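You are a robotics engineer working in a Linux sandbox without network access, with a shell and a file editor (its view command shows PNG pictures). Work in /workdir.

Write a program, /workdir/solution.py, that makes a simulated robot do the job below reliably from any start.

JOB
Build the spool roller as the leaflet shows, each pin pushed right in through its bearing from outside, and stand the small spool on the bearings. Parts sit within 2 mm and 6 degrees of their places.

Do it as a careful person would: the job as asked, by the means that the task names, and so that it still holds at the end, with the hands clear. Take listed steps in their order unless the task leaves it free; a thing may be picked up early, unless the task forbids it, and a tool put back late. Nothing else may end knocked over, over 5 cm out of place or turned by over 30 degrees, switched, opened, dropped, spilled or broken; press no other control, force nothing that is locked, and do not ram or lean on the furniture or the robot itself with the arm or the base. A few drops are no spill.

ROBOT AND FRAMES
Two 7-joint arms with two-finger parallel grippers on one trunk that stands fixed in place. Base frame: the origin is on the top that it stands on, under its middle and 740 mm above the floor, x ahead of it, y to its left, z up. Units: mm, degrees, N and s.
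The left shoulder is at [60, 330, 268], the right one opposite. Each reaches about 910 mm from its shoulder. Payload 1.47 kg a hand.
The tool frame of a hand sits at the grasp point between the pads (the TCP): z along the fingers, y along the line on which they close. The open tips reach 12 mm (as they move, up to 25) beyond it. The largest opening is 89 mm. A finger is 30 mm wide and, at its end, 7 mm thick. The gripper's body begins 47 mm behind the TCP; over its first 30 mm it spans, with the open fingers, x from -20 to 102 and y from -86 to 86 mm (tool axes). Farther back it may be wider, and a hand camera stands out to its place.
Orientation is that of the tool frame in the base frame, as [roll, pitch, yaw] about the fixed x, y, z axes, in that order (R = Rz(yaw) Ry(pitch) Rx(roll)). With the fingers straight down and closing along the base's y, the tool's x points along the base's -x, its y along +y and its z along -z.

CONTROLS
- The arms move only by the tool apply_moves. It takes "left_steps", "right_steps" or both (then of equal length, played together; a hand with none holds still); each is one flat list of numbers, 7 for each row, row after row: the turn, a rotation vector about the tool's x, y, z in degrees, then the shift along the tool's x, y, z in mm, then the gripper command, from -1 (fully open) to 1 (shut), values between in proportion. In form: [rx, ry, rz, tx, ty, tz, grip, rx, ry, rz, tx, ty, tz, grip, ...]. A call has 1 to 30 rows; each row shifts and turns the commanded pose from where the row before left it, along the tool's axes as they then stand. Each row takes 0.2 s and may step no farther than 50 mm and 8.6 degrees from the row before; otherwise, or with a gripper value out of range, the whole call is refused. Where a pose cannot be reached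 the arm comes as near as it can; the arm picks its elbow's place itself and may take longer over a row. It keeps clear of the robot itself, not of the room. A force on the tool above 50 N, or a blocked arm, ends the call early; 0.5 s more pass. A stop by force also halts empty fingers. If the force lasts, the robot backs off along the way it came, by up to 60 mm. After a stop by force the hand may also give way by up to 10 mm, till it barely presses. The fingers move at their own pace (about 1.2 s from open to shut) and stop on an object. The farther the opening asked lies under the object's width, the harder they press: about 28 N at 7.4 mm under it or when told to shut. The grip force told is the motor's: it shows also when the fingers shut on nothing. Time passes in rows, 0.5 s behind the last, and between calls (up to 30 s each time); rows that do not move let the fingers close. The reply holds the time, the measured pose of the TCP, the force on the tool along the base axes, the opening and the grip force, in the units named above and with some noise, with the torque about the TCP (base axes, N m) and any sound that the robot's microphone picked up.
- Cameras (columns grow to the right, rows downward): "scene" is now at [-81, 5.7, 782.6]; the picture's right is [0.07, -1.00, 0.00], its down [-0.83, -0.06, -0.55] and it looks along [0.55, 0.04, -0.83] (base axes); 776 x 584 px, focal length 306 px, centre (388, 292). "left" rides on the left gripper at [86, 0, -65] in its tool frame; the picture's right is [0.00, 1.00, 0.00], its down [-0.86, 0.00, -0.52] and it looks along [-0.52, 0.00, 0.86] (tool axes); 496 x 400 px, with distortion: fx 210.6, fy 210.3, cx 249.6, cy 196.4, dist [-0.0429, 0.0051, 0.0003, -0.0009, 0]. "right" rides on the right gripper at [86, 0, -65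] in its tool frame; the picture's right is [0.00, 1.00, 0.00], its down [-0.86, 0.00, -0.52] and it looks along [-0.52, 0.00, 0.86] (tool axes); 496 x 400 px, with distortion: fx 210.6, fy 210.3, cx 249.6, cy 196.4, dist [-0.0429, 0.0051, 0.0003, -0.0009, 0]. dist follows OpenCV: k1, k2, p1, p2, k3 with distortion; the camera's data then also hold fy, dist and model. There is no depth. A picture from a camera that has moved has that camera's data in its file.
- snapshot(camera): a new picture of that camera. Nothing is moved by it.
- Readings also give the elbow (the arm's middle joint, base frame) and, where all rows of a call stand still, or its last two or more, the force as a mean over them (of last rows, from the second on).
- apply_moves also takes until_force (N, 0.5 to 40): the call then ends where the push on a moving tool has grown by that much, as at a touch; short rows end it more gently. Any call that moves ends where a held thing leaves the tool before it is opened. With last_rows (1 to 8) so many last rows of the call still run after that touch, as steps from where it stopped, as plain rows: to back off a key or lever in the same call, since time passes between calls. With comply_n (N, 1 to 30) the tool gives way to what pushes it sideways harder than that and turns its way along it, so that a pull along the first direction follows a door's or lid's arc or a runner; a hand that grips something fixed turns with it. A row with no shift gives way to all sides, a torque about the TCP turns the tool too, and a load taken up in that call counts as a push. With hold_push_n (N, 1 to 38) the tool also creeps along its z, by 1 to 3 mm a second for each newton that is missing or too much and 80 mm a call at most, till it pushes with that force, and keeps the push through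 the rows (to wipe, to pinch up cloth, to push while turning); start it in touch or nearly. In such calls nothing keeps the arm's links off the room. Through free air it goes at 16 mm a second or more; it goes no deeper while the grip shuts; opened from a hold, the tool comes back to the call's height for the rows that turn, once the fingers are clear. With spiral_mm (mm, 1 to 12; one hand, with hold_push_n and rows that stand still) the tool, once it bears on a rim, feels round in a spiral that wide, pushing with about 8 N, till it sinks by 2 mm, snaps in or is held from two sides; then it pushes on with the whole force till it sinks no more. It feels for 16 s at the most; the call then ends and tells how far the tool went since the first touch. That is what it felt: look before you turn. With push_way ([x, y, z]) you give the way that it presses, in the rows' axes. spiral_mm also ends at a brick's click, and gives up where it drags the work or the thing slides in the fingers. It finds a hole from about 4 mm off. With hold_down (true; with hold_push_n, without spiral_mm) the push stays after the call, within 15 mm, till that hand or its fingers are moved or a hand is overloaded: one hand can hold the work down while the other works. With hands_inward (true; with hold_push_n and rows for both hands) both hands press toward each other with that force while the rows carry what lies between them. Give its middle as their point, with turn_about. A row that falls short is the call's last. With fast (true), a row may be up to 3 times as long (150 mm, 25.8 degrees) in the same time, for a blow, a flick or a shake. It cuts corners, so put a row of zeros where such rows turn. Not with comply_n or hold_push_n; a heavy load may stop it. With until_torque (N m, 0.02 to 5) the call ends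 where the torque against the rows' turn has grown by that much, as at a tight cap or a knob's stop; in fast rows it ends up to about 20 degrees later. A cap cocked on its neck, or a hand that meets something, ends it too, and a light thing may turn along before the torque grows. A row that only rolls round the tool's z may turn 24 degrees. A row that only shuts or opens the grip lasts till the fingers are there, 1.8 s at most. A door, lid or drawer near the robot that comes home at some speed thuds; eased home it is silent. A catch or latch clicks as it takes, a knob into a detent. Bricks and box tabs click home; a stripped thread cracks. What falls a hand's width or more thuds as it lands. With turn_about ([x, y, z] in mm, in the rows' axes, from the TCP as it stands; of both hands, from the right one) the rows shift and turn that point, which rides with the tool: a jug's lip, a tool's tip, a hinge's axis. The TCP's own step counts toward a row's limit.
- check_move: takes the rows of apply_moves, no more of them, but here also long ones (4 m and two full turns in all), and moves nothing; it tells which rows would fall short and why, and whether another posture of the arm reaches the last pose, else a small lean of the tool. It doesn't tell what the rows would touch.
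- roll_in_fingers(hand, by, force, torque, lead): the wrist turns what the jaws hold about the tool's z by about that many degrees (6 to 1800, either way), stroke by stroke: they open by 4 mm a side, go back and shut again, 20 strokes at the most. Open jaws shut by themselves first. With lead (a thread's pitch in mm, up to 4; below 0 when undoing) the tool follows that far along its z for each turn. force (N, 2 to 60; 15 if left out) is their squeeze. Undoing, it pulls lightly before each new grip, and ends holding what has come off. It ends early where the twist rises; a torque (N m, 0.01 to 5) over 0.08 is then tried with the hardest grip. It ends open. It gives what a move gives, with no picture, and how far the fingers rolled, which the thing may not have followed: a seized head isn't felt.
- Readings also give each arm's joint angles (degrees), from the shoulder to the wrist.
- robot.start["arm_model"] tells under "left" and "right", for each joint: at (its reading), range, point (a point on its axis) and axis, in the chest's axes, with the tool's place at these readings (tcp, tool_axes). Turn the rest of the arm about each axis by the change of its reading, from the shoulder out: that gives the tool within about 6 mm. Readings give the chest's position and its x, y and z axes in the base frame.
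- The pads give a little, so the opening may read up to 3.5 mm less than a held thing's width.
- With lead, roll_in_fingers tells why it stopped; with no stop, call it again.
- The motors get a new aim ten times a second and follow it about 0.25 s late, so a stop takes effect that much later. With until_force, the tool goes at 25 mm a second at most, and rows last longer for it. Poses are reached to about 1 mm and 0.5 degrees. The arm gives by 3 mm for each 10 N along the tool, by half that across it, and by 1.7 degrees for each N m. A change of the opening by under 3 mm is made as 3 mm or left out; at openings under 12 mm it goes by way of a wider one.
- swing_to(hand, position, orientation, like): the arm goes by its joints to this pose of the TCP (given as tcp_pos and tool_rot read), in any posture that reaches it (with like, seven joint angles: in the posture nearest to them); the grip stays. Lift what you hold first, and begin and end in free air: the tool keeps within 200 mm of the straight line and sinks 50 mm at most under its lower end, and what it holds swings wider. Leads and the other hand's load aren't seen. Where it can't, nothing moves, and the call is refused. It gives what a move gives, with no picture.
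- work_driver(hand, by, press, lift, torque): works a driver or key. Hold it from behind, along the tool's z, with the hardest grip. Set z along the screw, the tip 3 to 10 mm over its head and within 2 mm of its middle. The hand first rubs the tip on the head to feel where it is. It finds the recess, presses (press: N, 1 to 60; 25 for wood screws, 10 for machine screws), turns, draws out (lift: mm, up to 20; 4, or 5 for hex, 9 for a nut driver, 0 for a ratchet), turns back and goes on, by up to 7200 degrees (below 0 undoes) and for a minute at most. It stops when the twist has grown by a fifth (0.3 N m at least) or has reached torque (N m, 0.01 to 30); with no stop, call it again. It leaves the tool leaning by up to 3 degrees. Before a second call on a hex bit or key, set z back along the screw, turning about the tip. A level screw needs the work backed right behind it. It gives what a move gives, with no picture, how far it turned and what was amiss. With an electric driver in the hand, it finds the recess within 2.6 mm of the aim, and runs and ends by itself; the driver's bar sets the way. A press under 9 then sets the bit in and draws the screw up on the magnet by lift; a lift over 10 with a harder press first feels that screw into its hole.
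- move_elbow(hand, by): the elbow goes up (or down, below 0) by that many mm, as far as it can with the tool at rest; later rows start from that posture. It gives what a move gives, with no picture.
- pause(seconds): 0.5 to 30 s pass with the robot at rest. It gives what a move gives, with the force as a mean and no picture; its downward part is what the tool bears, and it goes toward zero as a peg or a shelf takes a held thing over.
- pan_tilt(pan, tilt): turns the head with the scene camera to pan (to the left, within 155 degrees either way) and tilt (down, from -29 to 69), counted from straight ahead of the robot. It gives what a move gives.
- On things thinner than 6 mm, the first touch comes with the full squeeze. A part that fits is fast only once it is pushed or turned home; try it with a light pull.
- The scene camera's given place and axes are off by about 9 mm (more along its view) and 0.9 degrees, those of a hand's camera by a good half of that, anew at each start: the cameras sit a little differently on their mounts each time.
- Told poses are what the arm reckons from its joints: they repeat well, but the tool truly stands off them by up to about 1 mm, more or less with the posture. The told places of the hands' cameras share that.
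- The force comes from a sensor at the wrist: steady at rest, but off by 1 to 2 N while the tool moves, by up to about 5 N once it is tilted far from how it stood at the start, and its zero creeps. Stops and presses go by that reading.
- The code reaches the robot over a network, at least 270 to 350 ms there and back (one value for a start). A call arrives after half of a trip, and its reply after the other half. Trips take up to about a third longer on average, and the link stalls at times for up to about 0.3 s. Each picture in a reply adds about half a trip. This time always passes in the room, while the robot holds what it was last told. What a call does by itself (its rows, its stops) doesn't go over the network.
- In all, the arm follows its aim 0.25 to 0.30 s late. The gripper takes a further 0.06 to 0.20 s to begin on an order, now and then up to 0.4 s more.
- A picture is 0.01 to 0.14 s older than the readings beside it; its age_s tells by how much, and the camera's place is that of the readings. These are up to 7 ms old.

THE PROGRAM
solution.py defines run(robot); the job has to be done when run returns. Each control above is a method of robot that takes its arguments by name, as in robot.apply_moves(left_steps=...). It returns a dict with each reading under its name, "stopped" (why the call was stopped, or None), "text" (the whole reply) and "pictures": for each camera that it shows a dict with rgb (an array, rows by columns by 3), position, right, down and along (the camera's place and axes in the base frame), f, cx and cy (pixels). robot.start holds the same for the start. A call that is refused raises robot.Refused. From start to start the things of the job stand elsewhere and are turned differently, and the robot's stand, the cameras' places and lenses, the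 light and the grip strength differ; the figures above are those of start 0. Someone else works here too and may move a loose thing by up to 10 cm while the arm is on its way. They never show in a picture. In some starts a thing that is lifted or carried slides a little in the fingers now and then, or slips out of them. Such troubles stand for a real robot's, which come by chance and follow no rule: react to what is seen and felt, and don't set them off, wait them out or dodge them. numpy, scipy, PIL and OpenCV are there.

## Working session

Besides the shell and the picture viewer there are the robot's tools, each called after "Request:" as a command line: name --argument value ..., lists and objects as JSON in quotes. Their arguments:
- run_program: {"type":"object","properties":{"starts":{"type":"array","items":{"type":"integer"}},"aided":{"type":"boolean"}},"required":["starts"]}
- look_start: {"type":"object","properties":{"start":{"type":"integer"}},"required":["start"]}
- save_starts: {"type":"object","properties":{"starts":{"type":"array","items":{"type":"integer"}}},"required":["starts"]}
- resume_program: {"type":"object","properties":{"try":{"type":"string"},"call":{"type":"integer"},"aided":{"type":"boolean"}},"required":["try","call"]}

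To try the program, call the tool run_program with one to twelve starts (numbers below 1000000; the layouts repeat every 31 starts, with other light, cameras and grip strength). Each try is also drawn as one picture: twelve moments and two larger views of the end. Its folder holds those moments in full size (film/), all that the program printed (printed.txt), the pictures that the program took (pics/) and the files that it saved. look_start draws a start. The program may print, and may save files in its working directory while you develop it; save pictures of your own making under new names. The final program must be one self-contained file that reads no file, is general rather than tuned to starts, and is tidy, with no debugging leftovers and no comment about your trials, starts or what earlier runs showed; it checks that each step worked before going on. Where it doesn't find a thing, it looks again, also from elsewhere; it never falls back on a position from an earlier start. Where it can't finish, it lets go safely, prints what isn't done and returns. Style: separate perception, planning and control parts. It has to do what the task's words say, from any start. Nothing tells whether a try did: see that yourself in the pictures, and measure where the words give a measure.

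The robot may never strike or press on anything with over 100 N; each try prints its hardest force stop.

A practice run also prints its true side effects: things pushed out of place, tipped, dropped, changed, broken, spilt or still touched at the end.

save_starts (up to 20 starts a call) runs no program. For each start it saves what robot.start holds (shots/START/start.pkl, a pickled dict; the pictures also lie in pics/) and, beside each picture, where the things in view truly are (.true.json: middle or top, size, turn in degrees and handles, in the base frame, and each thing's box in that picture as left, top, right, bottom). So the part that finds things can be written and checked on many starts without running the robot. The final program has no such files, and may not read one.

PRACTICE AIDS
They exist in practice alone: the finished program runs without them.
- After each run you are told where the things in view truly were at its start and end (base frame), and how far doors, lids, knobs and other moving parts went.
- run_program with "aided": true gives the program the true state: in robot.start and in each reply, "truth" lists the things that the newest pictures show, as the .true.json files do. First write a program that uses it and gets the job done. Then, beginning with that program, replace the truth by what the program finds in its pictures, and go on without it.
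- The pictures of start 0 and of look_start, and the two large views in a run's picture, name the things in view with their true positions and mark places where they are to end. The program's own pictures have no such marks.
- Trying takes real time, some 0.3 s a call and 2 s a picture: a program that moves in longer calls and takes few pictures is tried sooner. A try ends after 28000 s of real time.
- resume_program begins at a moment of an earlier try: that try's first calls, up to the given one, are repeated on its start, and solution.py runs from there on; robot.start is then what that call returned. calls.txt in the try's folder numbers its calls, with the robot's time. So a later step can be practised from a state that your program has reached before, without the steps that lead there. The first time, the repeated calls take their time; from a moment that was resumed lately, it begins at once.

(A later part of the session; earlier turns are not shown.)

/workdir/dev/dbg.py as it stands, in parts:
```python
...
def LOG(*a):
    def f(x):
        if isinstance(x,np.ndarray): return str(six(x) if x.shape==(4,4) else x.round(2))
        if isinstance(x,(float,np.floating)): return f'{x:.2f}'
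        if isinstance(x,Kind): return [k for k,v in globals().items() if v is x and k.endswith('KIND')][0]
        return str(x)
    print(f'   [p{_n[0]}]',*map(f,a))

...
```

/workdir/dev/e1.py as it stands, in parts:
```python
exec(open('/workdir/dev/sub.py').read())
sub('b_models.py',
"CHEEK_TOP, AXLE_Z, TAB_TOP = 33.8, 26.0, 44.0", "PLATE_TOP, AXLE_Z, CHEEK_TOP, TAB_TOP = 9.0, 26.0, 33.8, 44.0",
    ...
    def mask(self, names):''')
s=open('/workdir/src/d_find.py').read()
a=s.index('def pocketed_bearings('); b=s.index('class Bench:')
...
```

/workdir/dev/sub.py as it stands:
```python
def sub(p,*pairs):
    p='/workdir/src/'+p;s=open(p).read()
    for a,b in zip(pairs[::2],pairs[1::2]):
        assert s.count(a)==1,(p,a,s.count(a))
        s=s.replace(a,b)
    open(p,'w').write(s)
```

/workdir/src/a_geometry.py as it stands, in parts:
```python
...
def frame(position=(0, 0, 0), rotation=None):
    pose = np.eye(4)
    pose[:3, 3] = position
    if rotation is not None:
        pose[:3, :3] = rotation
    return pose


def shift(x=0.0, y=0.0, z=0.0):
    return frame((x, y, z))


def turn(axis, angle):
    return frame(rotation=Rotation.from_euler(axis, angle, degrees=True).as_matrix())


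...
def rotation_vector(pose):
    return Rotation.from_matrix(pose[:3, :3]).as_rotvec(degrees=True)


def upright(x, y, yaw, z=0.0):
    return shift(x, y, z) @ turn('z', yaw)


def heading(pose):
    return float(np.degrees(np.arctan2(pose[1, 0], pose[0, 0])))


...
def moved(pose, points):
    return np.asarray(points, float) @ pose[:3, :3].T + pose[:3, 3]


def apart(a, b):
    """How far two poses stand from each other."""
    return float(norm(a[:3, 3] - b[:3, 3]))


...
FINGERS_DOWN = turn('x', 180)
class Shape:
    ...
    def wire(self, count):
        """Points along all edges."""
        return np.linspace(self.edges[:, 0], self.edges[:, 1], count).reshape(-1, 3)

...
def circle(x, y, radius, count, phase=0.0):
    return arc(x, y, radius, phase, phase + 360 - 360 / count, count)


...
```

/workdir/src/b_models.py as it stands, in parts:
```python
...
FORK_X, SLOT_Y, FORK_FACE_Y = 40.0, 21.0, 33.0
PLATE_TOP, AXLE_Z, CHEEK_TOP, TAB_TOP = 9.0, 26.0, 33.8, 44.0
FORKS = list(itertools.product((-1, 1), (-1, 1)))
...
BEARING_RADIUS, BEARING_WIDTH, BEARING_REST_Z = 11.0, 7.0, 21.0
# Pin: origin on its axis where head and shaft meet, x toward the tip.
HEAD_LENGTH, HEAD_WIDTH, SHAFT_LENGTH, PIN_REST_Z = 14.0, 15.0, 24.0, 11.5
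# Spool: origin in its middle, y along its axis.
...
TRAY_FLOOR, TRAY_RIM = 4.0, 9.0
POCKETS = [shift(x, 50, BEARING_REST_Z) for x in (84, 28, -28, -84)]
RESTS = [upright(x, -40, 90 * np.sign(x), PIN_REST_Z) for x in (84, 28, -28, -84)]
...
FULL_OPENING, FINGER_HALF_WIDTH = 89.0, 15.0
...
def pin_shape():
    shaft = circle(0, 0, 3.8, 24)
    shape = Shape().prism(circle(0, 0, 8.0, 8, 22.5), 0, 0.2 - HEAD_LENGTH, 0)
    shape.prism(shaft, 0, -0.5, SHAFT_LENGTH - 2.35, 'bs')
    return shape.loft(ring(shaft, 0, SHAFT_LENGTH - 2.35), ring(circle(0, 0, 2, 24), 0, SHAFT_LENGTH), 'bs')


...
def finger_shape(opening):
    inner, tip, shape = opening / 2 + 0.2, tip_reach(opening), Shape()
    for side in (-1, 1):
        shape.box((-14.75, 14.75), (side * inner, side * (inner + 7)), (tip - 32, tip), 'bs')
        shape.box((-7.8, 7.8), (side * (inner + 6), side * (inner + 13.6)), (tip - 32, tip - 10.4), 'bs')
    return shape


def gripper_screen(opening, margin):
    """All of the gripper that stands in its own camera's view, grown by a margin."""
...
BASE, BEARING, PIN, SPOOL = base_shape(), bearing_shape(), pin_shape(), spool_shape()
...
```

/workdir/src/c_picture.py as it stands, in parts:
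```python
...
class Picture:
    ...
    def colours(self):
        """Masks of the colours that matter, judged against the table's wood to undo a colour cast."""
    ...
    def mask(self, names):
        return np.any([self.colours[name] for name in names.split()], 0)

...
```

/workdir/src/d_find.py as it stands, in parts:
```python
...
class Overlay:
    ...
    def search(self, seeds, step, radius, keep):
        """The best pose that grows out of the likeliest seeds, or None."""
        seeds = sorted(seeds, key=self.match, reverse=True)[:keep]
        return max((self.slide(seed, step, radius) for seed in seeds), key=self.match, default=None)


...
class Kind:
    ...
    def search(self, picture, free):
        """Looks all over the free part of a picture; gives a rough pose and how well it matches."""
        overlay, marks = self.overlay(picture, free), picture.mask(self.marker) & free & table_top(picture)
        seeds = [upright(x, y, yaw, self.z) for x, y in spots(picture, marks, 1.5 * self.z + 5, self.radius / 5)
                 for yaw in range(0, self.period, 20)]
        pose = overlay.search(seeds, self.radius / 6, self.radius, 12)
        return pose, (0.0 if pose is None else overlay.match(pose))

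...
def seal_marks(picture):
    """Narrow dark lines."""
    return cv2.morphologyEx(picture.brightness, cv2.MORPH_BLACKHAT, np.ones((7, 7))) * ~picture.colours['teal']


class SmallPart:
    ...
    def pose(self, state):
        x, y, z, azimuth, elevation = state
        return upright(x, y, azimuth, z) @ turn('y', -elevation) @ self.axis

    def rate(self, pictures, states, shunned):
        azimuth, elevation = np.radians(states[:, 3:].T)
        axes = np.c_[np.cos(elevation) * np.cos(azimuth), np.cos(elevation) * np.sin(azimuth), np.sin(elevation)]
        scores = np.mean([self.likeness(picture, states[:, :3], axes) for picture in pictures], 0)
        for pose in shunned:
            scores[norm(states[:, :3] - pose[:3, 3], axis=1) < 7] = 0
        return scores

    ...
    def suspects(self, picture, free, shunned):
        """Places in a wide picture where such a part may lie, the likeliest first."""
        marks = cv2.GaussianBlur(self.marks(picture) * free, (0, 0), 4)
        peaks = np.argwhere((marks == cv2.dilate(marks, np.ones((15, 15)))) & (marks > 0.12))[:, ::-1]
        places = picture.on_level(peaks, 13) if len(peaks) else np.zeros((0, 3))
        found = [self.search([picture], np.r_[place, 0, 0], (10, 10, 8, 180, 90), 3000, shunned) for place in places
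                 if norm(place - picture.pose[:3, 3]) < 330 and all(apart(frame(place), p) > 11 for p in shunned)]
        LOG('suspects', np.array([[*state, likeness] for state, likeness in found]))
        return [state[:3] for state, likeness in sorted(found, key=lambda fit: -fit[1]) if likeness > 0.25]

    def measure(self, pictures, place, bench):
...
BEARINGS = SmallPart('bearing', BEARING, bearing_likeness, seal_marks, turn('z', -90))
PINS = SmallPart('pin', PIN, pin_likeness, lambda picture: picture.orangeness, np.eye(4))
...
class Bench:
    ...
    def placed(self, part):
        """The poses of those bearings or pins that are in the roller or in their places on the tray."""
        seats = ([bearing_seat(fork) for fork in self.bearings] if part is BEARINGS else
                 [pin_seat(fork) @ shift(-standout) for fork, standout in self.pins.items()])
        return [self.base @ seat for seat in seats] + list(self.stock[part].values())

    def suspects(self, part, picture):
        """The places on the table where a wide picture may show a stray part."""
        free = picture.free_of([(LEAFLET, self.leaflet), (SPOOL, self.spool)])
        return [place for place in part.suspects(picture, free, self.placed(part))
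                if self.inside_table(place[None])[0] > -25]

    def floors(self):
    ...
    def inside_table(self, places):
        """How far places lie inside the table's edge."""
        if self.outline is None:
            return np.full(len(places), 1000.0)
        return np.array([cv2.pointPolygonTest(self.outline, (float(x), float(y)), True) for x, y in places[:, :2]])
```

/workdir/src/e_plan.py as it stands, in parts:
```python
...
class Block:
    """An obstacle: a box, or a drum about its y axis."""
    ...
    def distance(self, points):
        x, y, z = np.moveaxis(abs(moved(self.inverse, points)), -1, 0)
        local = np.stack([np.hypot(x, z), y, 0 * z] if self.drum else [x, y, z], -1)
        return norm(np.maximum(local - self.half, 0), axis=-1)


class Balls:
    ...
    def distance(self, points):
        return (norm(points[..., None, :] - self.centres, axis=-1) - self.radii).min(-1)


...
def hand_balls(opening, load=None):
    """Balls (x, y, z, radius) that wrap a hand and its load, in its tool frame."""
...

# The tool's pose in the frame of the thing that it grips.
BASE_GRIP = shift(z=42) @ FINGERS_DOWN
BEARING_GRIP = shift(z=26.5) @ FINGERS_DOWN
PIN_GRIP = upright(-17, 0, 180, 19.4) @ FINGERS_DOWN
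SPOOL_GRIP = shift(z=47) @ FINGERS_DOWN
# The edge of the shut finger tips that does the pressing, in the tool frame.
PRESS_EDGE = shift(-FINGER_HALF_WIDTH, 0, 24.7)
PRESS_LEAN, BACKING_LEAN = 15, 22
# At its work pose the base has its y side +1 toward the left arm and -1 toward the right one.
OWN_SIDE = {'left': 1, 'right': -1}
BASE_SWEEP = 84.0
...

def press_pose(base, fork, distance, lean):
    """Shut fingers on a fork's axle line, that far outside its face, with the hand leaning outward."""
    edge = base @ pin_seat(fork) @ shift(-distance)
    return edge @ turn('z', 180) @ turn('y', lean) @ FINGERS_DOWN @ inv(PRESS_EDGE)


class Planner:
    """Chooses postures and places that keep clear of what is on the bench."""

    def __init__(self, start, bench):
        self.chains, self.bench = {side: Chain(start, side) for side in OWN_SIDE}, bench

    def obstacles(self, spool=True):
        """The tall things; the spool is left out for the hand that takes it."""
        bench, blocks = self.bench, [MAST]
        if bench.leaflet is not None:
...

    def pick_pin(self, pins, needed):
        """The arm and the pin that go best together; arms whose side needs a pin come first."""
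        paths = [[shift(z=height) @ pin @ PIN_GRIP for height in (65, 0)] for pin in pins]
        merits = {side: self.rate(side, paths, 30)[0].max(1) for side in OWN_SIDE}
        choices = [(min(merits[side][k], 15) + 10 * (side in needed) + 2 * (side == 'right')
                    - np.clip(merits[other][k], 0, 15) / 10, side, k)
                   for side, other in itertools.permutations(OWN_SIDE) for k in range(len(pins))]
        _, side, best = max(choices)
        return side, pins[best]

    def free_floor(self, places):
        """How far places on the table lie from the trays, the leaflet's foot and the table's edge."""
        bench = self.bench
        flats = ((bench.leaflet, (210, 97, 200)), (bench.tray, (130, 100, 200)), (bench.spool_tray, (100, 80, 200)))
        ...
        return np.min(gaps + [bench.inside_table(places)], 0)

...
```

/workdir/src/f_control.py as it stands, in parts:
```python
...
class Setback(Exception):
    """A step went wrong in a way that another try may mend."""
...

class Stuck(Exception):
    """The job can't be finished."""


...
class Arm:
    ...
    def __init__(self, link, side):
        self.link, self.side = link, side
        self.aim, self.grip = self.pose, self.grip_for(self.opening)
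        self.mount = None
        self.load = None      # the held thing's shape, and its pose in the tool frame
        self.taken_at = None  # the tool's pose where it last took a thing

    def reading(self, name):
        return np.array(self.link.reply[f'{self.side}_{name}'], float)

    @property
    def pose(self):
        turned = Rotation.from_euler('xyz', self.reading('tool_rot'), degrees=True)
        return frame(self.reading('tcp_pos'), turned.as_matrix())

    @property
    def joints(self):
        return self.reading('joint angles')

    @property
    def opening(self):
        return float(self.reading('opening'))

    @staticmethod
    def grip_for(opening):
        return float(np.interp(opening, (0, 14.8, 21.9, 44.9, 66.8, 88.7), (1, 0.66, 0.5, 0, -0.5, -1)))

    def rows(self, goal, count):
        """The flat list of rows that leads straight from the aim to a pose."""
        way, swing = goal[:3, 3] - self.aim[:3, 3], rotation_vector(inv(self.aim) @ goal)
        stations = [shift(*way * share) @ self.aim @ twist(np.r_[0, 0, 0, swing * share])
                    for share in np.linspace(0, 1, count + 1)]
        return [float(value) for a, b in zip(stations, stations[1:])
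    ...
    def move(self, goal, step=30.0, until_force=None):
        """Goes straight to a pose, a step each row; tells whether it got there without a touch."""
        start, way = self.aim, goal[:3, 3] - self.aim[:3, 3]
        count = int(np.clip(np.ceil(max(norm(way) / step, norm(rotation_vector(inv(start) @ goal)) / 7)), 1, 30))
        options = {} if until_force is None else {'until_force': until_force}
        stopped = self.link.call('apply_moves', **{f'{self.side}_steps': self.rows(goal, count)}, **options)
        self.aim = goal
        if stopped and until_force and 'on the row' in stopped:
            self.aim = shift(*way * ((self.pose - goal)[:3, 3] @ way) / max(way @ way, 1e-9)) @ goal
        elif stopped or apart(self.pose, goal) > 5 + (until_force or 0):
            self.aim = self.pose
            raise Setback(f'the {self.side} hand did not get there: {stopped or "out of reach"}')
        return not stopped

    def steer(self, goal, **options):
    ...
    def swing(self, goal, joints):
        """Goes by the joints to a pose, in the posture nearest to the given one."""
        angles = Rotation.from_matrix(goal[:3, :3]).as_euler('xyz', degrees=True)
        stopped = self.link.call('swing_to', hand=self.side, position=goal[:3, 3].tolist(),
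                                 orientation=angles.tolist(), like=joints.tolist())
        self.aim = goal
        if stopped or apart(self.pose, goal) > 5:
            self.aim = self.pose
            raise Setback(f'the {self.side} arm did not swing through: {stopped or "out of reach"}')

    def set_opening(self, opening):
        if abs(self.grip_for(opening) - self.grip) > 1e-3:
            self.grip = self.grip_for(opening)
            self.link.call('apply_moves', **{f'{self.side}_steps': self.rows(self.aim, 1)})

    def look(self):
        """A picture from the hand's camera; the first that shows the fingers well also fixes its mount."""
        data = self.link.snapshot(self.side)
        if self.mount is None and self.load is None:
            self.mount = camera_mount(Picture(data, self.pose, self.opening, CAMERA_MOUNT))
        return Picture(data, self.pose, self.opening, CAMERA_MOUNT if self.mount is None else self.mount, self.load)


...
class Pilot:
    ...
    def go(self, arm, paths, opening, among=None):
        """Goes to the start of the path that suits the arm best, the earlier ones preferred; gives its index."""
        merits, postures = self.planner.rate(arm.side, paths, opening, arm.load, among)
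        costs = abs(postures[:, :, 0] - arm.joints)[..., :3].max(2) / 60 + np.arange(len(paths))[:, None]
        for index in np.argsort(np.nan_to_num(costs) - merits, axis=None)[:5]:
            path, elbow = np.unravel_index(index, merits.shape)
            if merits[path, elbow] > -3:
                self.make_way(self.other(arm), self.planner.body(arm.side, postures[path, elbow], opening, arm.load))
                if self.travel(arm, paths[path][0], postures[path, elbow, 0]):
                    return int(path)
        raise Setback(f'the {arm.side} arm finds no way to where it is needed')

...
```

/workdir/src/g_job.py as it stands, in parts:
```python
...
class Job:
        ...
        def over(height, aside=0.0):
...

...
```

View /workdir/pics/m.png

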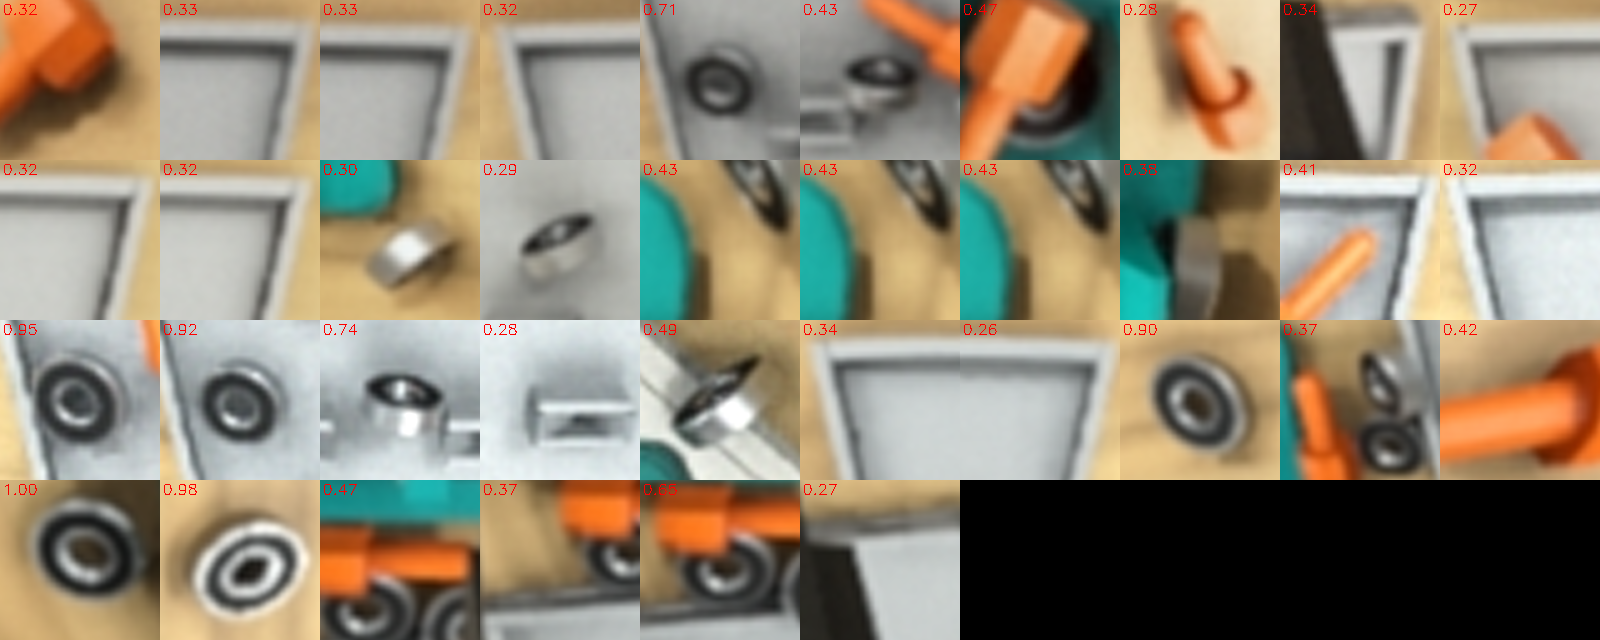

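```bash
cd /workdir && cat > dev/e2.py <<'E'
exec(open('/workdir/dev/sub.py').read())
sub('d_find.py',
"np.ones((7, 7))) * ~picture.colours['teal']","np.ones((7, 7))) * ~picture.mask('teal orange')",
'''        """Places in a wide picture where such a part may lie, the likeliest first."""''',
'''        """Where a wide picture may show such a part, as (likeness, place) pairs."""''',
'''        found = [self.search([picture], np.r_[place, 0, 0], (10, 10, 8, 180, 90), 3000, shunned) for place in places
                 if norm(place - picture.pose[:3, 3]) < 330 and all(apart(frame(place), p) > 11 for p in shunned)]
        LOG('suspects', np.array([[*state, likeness] for state, likeness in found]))
        return [state[:3] for state, likeness in sorted(found, key=lambda fit: -fit[1]) if likeness > 0.25]
''','''        return [(self.search([picture], np.r_[place, 0, 0], (10, 10, 8, 180, 90), 3000, shunned)[1], place)
                for place in places
                if norm(place - picture.pose[:3, 3]) < 330 and all(apart(frame(place), p) > 11 for p in shunned)]
''',
'''        return [place for place in part.suspects(picture, free, self.placed(part))
                if self.inside_table(place[None])[0] > -25]
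''','''        return [(likeness, place) for likeness, place in part.suspects(picture, free, self.placed(part))
                if likeness > 0.25 and self.inside_table(place[None])[0] > -25]
''')
sub('e_plan.py',
'''# The tool's pose in the frame of the thing that it grips.
''','''# The tool's pose in the frame of the thing that it grips.
''',
'''SPOOL_GRIP = shift(z=47) @ FINGERS_DOWN
''','''SPOOL_GRIP = shift(z=47) @ FINGERS_DOWN
# Across a bearing's rim with the corners of the pads: takes it when it lies flat, and still lets it into a fork.
RIM_GRIP = upright(0, -2.3, 90, -1) @ turn('y', 25) @ FINGERS_DOWN @ shift(FINGER_HALF_WIDTH, 0, -23.5)
FINGER_PLAY = 8.0    # how much wider than a stray part the fingers open
''',
'''def press_pose(''','''def slant_view(target, yaw):
    """A tool pose from which the hand's camera looks slantwise at a place on the table, from near by."""
    return upright(*target[:2], yaw, 85) @ shift(20) @ FINGERS_DOWN


def press_pose(''',
'''class Planner:
''','''# A way to take a thing: its pose, the tool's pose in it, its width there, and whether it can be fitted like that.
Hold = namedtuple('Hold', 'place grip width fits cost', defaults=(True, 0.0))


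def clearing_holds(place, stations, width):
    """Holds from straight above, across those stations of a part whose y axis lies level."""
    levelled = [upright(*at[:2, 3], heading(at @ turn('z', 90)) - 90, at[2, 3])
                for at in stations if abs(at[2, 1]) < 0.2]
    return [Hold(place, inv(place) @ at @ shift(x, 0, 21.2 + z) @ FINGERS_DOWN, width, False, abs(x) / 6 + 1.5 * z)
            for at in levelled for x in (0, 7, -7, 12, -12) for z in (0, 4)]


def bearing_holds(pose):
    spun = [pose @ turn('y', spin) for spin in range(0, 360, 15)]
    grips = [(shift(x, 0, z) @ BEARING_GRIP, BEARING_WIDTH, abs(x) / 3 + z)
             for x, z in ((0, 0), (7, 0), (-7, 0), (0, 2.5))] + [(RIM_GRIP, 2 * BEARING_RADIUS, 3)]
    holds = [Hold(place, grip, width, True, cost)
             for at in spun for place in both_ways(at) for grip, width, cost in grips]
    return holds + clearing_holds(pose, [at @ turn('z', 90) for at in spun], 2 * BEARING_RADIUS)


def pin_holds(pose):
    holds = [Hold(pose, shift(x, 0, z) @ PIN_GRIP, HEAD_WIDTH, True, abs(x) / 2 + z)
             for x in (0, 6, -3) for z in (0, 2.5)]
    for x, width in (-HEAD_LENGTH / 2, HEAD_WIDTH), (8, SHAFT_WIDTH):
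        holds += clearing_holds(pose, [pose @ shift(x) @ turn('x', roll) for roll in range(0, 360, 30)], width)
    return holds


def laid_down(tool, load):
    """The tool's pose that lays its load on the table at the origin, much as it lay; a steep pin is leaned over."""
    shape, held = load
    rise = np.degrees(np.arcsin((tool @ held)[2, 0])) if shape is PIN else 0.0
    if abs(rise) > 25:
        tool = max((tool @ turn('y', lean) for lean in (45, -45)),
                   key=lambda leaned: leaned[2, 0] * 0.01 - abs((leaned @ held)[2, 0]))
    lowest = min(shape.lowest(tool @ held), finger_shape(HEAD_WIDTH).lowest(tool) - 0.5)
    return shift(*-(tool @ held)[:2, 3], -lowest) @ tool


class Planner:
''',
'''    def pick_pin(self, pins, needed):
        """The arm and the pin that go best together; arms whose side needs a pin come first."""
        paths = [[shift(z=height) @ pin @ PIN_GRIP for height in (65, 0)] for pin in pins]
''','''    def clutter(self):
        """The low things that may stand in the fingers' way: the floors, and what rises from them."""
        bench = self.bench
        tray, base = bench.tray, bench.base
        walls = [Block(tray @ shift(y=side * 98), (130, 2, TRAY_RIM)) for side in (-1, 1)]
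        walls += [Block(tray @ shift(side * 128), (2, 100, TRAY_RIM)) for side in (-1, 1)]
        walls += [Block(tray @ pocket @ shift(z=-13.3), (14.5, 7, 10)) for pocket in POCKETS]
        walls += [Block(tray @ rest @ shift(14, 0, -7.5), (2.5, 5, 4)) for rest in RESTS]
        walls += [Block(base @ shift(x * FORK_X, y * SLOT_Y), (13, 12, CHEEK_TOP)) for x, y in FORKS]
        walls += [Block(base @ shift(y=side * 27.8), (12, 3.3, TAB_TOP)) for side in (-1, 1)]
        walls += [Block(pose, (BEARING_RADIUS, BEARING_WIDTH / 2, 0), drum=True) for pose in bench.placed(BEARINGS)]
        walls += [Block(pose @ shift(x), half) for pose in bench.placed(PINS)
                  for x, half in ((-7, (7, 7.5, 7.5)), (12, (12, 4, 4)))]
        return [Block(pose, half) for pose, *half in bench.floors()], walls

    def pick_hold(self, holds, wanted, fumbled):
        """The arm and the hold for a stray part that leave most room, or None; wanted arms come first."""
        floors, walls = self.clutter()
        fingers = {width: np.vstack([gripper_screen(width + play, 0).wire(14) for play in (0, FINGER_PLAY)])
                   for width in {hold.width for hold in holds}}
        choices = []
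        for hold in holds:
            tool = hold.place @ hold.grip
            lean = np.degrees(np.arccos(np.clip(-tool[2, 2], -1, 1)))
            if lean < 67:
                points, body = moved(tool, fingers[hold.width]), hand_balls(hold.width + FINGER_PLAY)[4:]
                room = min(min(5 * floor.distance(points).min() for floor in floors),
                           min(wall.distance(points).min() for wall in walls),
                           min((wall.distance(moved(tool, body[:, :3])) - body[:, 3]).min() for wall in walls), 3)
                misses = sum(apart(tool, other) < 5 and norm(rotation_vector(inv(tool) @ other)) < 20
                             for other in fumbled)
                if room > 0.2:
                    choices.append((4 * room + 20 * (hold.fits and room > 1.2) - hold.cost - lean / 15 - 15 * misses,
                                    hold, [shift(z=50) @ tool, tool]))
        best, pick = -np.inf, None
        for side in OWN_SIDE if choices else ():
            merits = self.rate(side, [path for _, _, path in choices], 30)[0].max(1)
            for merit, (score, hold, _) in zip(merits, choices):
                if merit > 0 and score + min(merit, 12) + 12 * (side in wanted) > best:
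                    best, pick = score + min(merit, 12) + 12 * (side in wanted), (side, hold)
        LOG('holds', len(choices), best, *((pick[0], pick[1].grip, *pick[1][2:]) if pick else ()))
        return pick

    def lookouts(self, near):
        """Places from which to search the table, those near a given one first."""
        grid = np.array([(x, y, 0.0) for x in range(150, 800, 150) for y in range(-600, 601, 150)])
        grid = grid[self.bench.inside_table(grid) > 0]
        return [near, near, *sorted(grid, key=lambda place: norm((place - near)[:2]))]

    def open_places(self, shunned):
        """Places on the table with room all round that both arms reach, the best first."""
        grid = np.array([(x, y, 0.0) for x in range(200, 720, 30) for y in range(-450, 451, 30)])
        from_base = norm(grid - self.bench.base[:3, 3], axis=1)
        room = np.min([self.free_floor(grid), from_base - BASE_SWEEP - 20, norm(grid - shunned, axis=1)], 0)
        scores = np.minimum(room, 70) - from_base / 20
        roomy = np.argsort(-scores)[:60]
        paths = [[shift(*grid[k, :2], 25) @ FINGERS_DOWN] for k in roomy]
        reach = np.min([self.rate(side, paths, 30)[0].max(1) for side in OWN_SIDE], 0)
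        return grid[roomy[np.argsort(-scores[roomy] - np.clip(reach, -25, 15))]]

    def pick_pin(self, pins, needed):
        """The arm and the pin's index that go best together; arms whose side needs a pin come first."""
        paths = [[shift(z=height) @ pin @ PIN_GRIP for height in (65, 0)] for pin in pins]
''',
'''        _, side, best = max(choices)
        return side, pins[best]
''','''        return max(choices)[1:]
''')
sub('b_models.py',"HEAD_LENGTH, HEAD_WIDTH, SHAFT_LENGTH, PIN_REST_Z = 14.0, 15.0, 24.0, 11.5","HEAD_LENGTH, HEAD_WIDTH, SHAFT_LENGTH, SHAFT_WIDTH, PIN_REST_Z = 14.0, 15.0, 24.0, 7.6, 11.5",
"circle(0, 0, 3.8, 24)","circle(0, 0, SHAFT_WIDTH / 2, 24)")
sub('f_control.py',
'''class Stuck(''','''class NoWay(Setback):
    """An arm can't get to where it is wanted."""


class Stuck(''',
'''        self.load = None      # the held thing's shape, and its pose in the tool frame
        self.taken_at = None  # the tool's pose where it last took a thing
''','''        self.load = None        # the held thing's shape, and its pose in the tool frame
        self.taken_at = None    # the tool's pose where it last took a thing
        self.makeshift = False  # whether that thing has to be put down and taken anew before it can be fitted
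''',
'''    @staticmethod
    def grip_for(''','''    @property
    def lost_load(self):
        return self.load is not None and self.opening < 3

    def check_load(self):
        if self.lost_load:
            raise Setback(f'the {self.side} hand has lost what it held')

    @staticmethod
    def grip_for(''',
'''did not get there: {stopped or "out of reach"}')
''','''did not get there: {stopped or "out of reach"}')
        self.check_load()
''',
'''did not swing through: {stopped or "out of reach"}')
''','''did not swing through: {stopped or "out of reach"}')
        self.check_load()
''',
'''    def set_opening(self, opening):
        if abs(self.grip_for(opening) - self.grip) > 1e-3:
''','''    def set_opening(self, opening):
        if self.mount is None and opening < 80 < self.opening:
            self.look()
        if abs(self.grip_for(opening) - self.grip) > 1e-3:
''',
'''    def look(self):
''','''    def release(self, opening):
        self.load, self.makeshift = None, False
        self.set_opening(opening)

    def look(self):
''',
"        raise Setback(f'the {arm.side} arm finds no way","        raise NoWay(f'the {arm.side} arm finds no way")
E
python dev/e2.py; grep -n "stop " runs/030_*/log.txt | cut -d: -f3- | sed 's/stop [0-9]*//' | cut -c1-150 | sed 's/[0-9.]\+/N/g' | sort | uniq -c
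```

```text
      1     stopped (left hand): the held thing left the tool; the commanded pose is now the measured one
      2     stopped (right hand): the held thing left the tool; the commanded pose is now the measured one
      3     stopped in row N (left hand): the force on the tool passed its limit at N N (the readings are from after the stop); the commanded pose is now the
      1     stopped in row N (left hand): the held thing left the tool; the commanded pose is now the measured one
      3     stopped in row N (right hand): the arm was blocked; the commanded pose is now the measured one
      2     stopped in row N (right hand): the force on the tool passed its limit at N N (the readings are from after the stop); the commanded pose is now th
      1     stopped in row N (right hand): the held thing left the tool; the commanded pose is now the measured one
```

```bash
cd /workdir && grep -n -B3 -A3 "was blocked" runs/030_*/log.txt | cut -c1-220 | head -40; grep -n -B5 -A3 "in row . (left hand): the held\|in row . (right hand): the held" runs/030_*/log.txt | cut -c1-200; grep -h "stop " runs/030_*/log.txt | grep -v "held\|blocked\|limit" | head -3; grep -h "press " runs/030_start1/log.txt | cut -c1-150 | head -30
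```

```text
runs/030_start14/log.txt-294-   [p46] press 38.38 -0.91 [40.5 48.7 26.1] [ 39.3 -44.4  26.5] [-3. 37.  8.] [  1. -33.  -0.]
runs/030_start14/log.txt-295-   [p46] press 40.20 -0.99 [40.5 48.5 26.2] [ 39.3 -44.5  26.3] [-2. 39.  7.] [ -1. -35.   0.]
runs/030_start14/log.txt-296-   [p46] press 40.71 -0.95 [40.5 48.4 26.1] [ 39.3 -44.6  26.4] [-2. 40.  7.] [ -1. -36.   1.]
runs/030_start14/log.txt:297:   stop 358 stopped in row 3 (right hand): the arm was blocked; the commanded pose is now the measured one
runs/030_start14/log.txt-298-== inspect [] t 635.4 call 360
runs/030_start14/log.txt-299-   [p46] route left [440. 300. 340. 180.   0.   0.] [  4.48 -18.85   0.01 117.59   0.    81.27   4.49] [0 0]
runs/030_start14/log.txt-300-   [p46] route right [469.89  -4.23 115.   165.14  71.61   0.  ] [ 38.5   17.87  -0.   113.63  -0.01  48.5   -8.39] [0 0]
--
runs/030_start7/log.txt-274-   [p46] press 37.29 3.54 [39.7 50.9 25.4] [ 40.7 -47.3  26.4] [-0. 37.  4.] [  2. -34.   1.]
runs/030_start7/log.txt-275-   [p46] press 40.06 3.35 [39.8 50.6 25.4] [ 40.7 -47.4  26.4] [-2. 40.  4.] [  2. -37.   1.]
runs/030_start7/log.txt-276-   [p46] press 42.12 3.04 [39.7 50.  25.4] [ 40.6 -47.6  26.3] [-0. 42.  3.] [  2. -40.   1.]
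runs/030_start7/log.txt:277:   stop 355 stopped in row 3 (right hand): the arm was blocked; the commanded pose is now the measured one
runs/030_start7/log.txt-278-== inspect [] t 592.1 call 357
runs/030_start7/log.txt-279-   [p46] route left [540. 300. 340. 180.   0.   0.] [ 3.81  0.4  -0.25 98.06  0.01 81.53  3.58] [0 0]
runs/030_start7/log.txt-280-   [p46] route right [447.65  23.22 115.   174.    46.1    0.  ] [ 42.32  17.99   0.03 113.46  -0.02  48.55  12.68] [0 0]
--
runs/030_start7/log.txt-305-   [p48] press 32.28 -0.48 [40.1 45.6 25.7] [ 40.7 -48.   26.6] [-1. 32.  2.] [  3. -32.   0.]
runs/030_start7/log.txt-306-   [p48] press 36.81 -0.51 [40.  45.4 25.8] [ 40.7 -48.1  26.2] [-1. 37.  4.] [  1. -35.   1.]
runs/030_start7/log.txt-307-   [p48] press 39.65 -0.71 [40.1 44.6 25.8] [ 40.3 -48.7  26. ] [-0. 40.  3.] [  2. -38.  -0.]
runs/030_start7/log.txt:308:   stop 385 stopped in row 3 (right hand): the arm was blocked; the commanded pose is now the measured one
runs/030_start7/log.txt-309-== inspect [] t 647.3 call 387
runs/030_start7/log.txt-310-   [p48] route left [440. 300. 340. 180.   0.   0.] [  4.48 -18.91   0.02 117.64   0.01  81.27   4.52] [0 0]
runs/030_start7/log.txt-311-   [p48] route right [449.    18.74 115.   172.89  50.08   0.  ] [ 41.86  17.65   0.03 113.95  -0.02  48.4    9.58] [0 0]
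runs/030_start12/log.txt-55-   [p11] pocket 0.31
runs/030_start12/log.txt-56-   [p11] pocket 0.32
runs/030_start12/log.txt-57-   [p11] route right [225.66 -61.98  97.5  167.51  65.89   0.  ] [ 58.22 -16.94   0.06 158.33   0.03  38.6   15.31] [ 0 40]
runs/030_start12/log.txt-58-   [p12] bearing 0.74 [ 0.11  1.22  0.    0.    0.   -0.13]
runs/030_start12/log.txt-59-   [p12] route right [ 394.93   89.99  102.65 -179.76    0.42   -0.21] [ 51.47  21.14  -0.06 111.18   0.09  47.41  51.62] [40 40]
runs/030_start12/log.txt:60:   stop 68 stopped in row 2 (right hand): the held thing left the tool; the commanded pose is now the measured one
runs/030_start12/log.txt:61:Setback: the right hand did not get there: stopped in row 2 (right hand): the held thing left the tool; the commanded pose is now the measured one.
runs/030_start12/log.txt-62-== recover [] t 113.4 call 68
runs/030_start12/log.txt-63-== inspect [] t 113.4 call 68
runs/030_start12/log.txt-64-   [p12] route right [404.96  69.16 115.   180.    -0.42  -0.  ] [ 49.21  18.53  -0.04 112.68   0.02  48.79  49.41] [0 0]
--
runs/030_start14/log.txt-88-   [p19] route right [ 440. -380.  340.  180.    0.    0.] [ -7.49 -18.46   0.02 117.23  -0.    81.23  -7.47] [0 0]
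runs/030_start14/log.txt-89-   [p19] route right [ 540. -380.  340.  180.    0.    0.] [ 76.17  10.14 -88.68  97.43  10.22  82.45 -13.84] [0 0]
runs/030_start14/log.txt-90-   [p19] route left [ 142.12 -144.26   97.5   167.05   67.03    0.  ] [ 80.2   12.62  -0.03 124.48   0.01  42.91 123.88] [0 0]
runs/030_start14/log.txt-91-   [p19] mount 0.94 [ 0.34 -1.52 -0.52  0.17 -0.45  0.26]
runs/030_start14/log.txt-92-   [p21] bearing 0.59 [0.75 0.04 0.   0.   0.   0.02]
runs/030_start14/log.txt:93:   stop 110 stopped in row 4 (left hand): the held thing left the tool; the commanded pose is now the measured one
runs/030_start14/log.txt:94:Setback: the left hand did not get there: stopped in row 4 (left hand): the held thing left the tool; the commanded pose is now the measured one.
runs/030_start14/log.txt-95-== recover [] t 182.6 call 110
runs/030_start14/log.txt-96-== inspect [] t 183.6 call 111
runs/030_start14/log.txt-97-   [p21] route left [440. 300. 340. 180.   0.   0.] [  4.48 -18.85   0.01 117.59   0.    81.27   4.49] [40  0]
   [p29] press 0.68 16.70 [-38.6 -64.1  27.1] [-40.1  32.6  25.7] [ 0.  1. -0.] [ 0.  0. -0.]
   [p29] press 1.79 11.39 [-40.2 -61.4  25.9] [-39.9  30.   26.6] [-0. -0.  0.] [-0.  2.  0.]
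   [p29] press 7.51 10.81 [-39.6 -61.2  25.7] [-40.2  29.6  25.7] [-1. -4.  0.] [-2.  6.  3.]
   [p29] press 9.46 10.75 [-39.3 -61.5  25.7] [-39.7  29.2  25.7] [-1. -8.  1.] [-2.  9.  1.]
   [p29] press 14.69 10.19 [-39.3 -61.4  25.8] [-39.8  28.8  25.6] [ -1. -12.   0.] [-2. 14.  3.]
   [p29] press 13.69 5.57 [-38.8 -59.1  26.1] [-39.3  26.4  25.4] [ -1. -12.   0.] [-1. 14.  0.]
   [p29] press 19.95 5.20 [-38.5 -59.   25.9] [-39.3  26.2  25.3] [ -1. -16.   1.] [-3. 19.  3.]
   [p29] press 21.06 2.58 [-38.8 -58.2  26.1] [-39.3  24.4  25.5] [ -0. -19.   0.] [-1. 21.  1.]
   [p29] press 24.86 2.42 [-38.7 -58.4  26. ] [-39.   24.   25.5] [  0. -23.   2.] [-2. 25.  1.]
   [p29] press 29.49 2.19 [-38.8 -58.5  25.9] [-38.5  23.7  25.5] [  1. -28.   1.] [-1. 29.  2.]
   [p29] press 32.89 2.01 [-38.7 -58.4  25.7] [-38.5  23.6  25.6] [ -0. -31.   1.] [ 1. 33.  0.]
   [p29] press 38.27 1.74 [-38.6 -58.5  25.6] [-38.5  23.2  25.5] [  0. -34.   2.] [ 0. 38.  2.]
   [p29] press 36.66 -2.45 [-39.3 -56.6  25.8] [-40.1  21.   25.6] [  0. -35.   1.] [-0. 37.  0.]
   [p29] press 40.42 -2.54 [-39.4 -56.6  25.8] [-39.9  20.8  25.5] [ -0. -38.   1.] [-1. 40.  1.]
   [p34] press 0.36 17.74 [ 39.2 -64.2  25.9] [41.1 33.5 26.6] [ 0. -0. -0.] [-0.  0. -0.]
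   [p34] press 0.33 11.42 [ 40.4 -61.3  25.8] [40.8 30.1 26.5] [-0.  0. -0.] [-0.  0.  0.]
   [p34] press 4.41 10.00 [ 40.3 -60.5  25.7] [40.8 29.5 25.7] [-0. -2. -0.] [0. 4. 2.]
   [p34] press 8.39 9.63 [ 40.5 -60.5  25.7] [40.9 29.1 25.6] [-0. -5.  0.] [-1.  8.  2.]
   [p34] press 10.13 8.44 [ 40.8 -60.5  26.1] [41.1 27.9 25.7] [ 0. -8. -0.] [ 0. 10.  0.]
   [p34] press 15.14 8.00 [ 41.  -60.3  25.7] [41.2 27.7 25.7] [ -1. -12.   1.] [ 0. 15.  2.]
   [p34] press 14.72 2.98 [ 40.5 -58.1  26.1] [40.5 24.9 25.7] [ -0. -13.   0.] [-0. 15.  1.]
   [p34] press 19.56 2.61 [ 40.5 -57.8  26. ] [40.5 24.8 25.7] [ -2. -16.   2.] [-1. 19.  2.]
   [p34] press 22.98 2.36 [ 40.7 -57.7  26. ] [40.8 24.6 25.5] [ -1. -18.   1.] [-2. 23.  4.]
   [p34] press 22.06 -2.26 [ 40.5 -56.4  25.8] [40.4 21.3 25.5] [ -2. -21.   1.] [-0. 22.  2.]
   [p34] press 25.56 -2.39 [ 41.  -56.5  25.9] [40.5 21.1 25.5] [ -2. -24.   1.] [-0. 26.  1.]
   [p39] press 0.47 15.87 [-39.5  64.2  25.9] [-39.9 -46.8  26. ] [-0. -0. -0.] [ 0.  0. -0.]
   [p39] press 2.10 10.35 [-40.1  61.2  25.8] [-39.7 -44.2  26. ] [-0.  1. -0.] [-1. -2. -0.]
   [p39] press 5.35 9.90 [-39.7  60.9  24.8] [-39.8 -44.1  26. ] [-0.  5.  1.] [ 0. -5. -0.]
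   [p39] press 9.54 9.43 [-39.6  60.7  24.2] [-39.7 -43.9  26. ] [-0.  9. -0.] [-1. -9.  1.]
   [p39] press 11.65 7.13 [-40.6  58.9  25.3] [-39.6 -43.3  26. ] [-0. 12.  0.] [ -1. -11.   0.]
```

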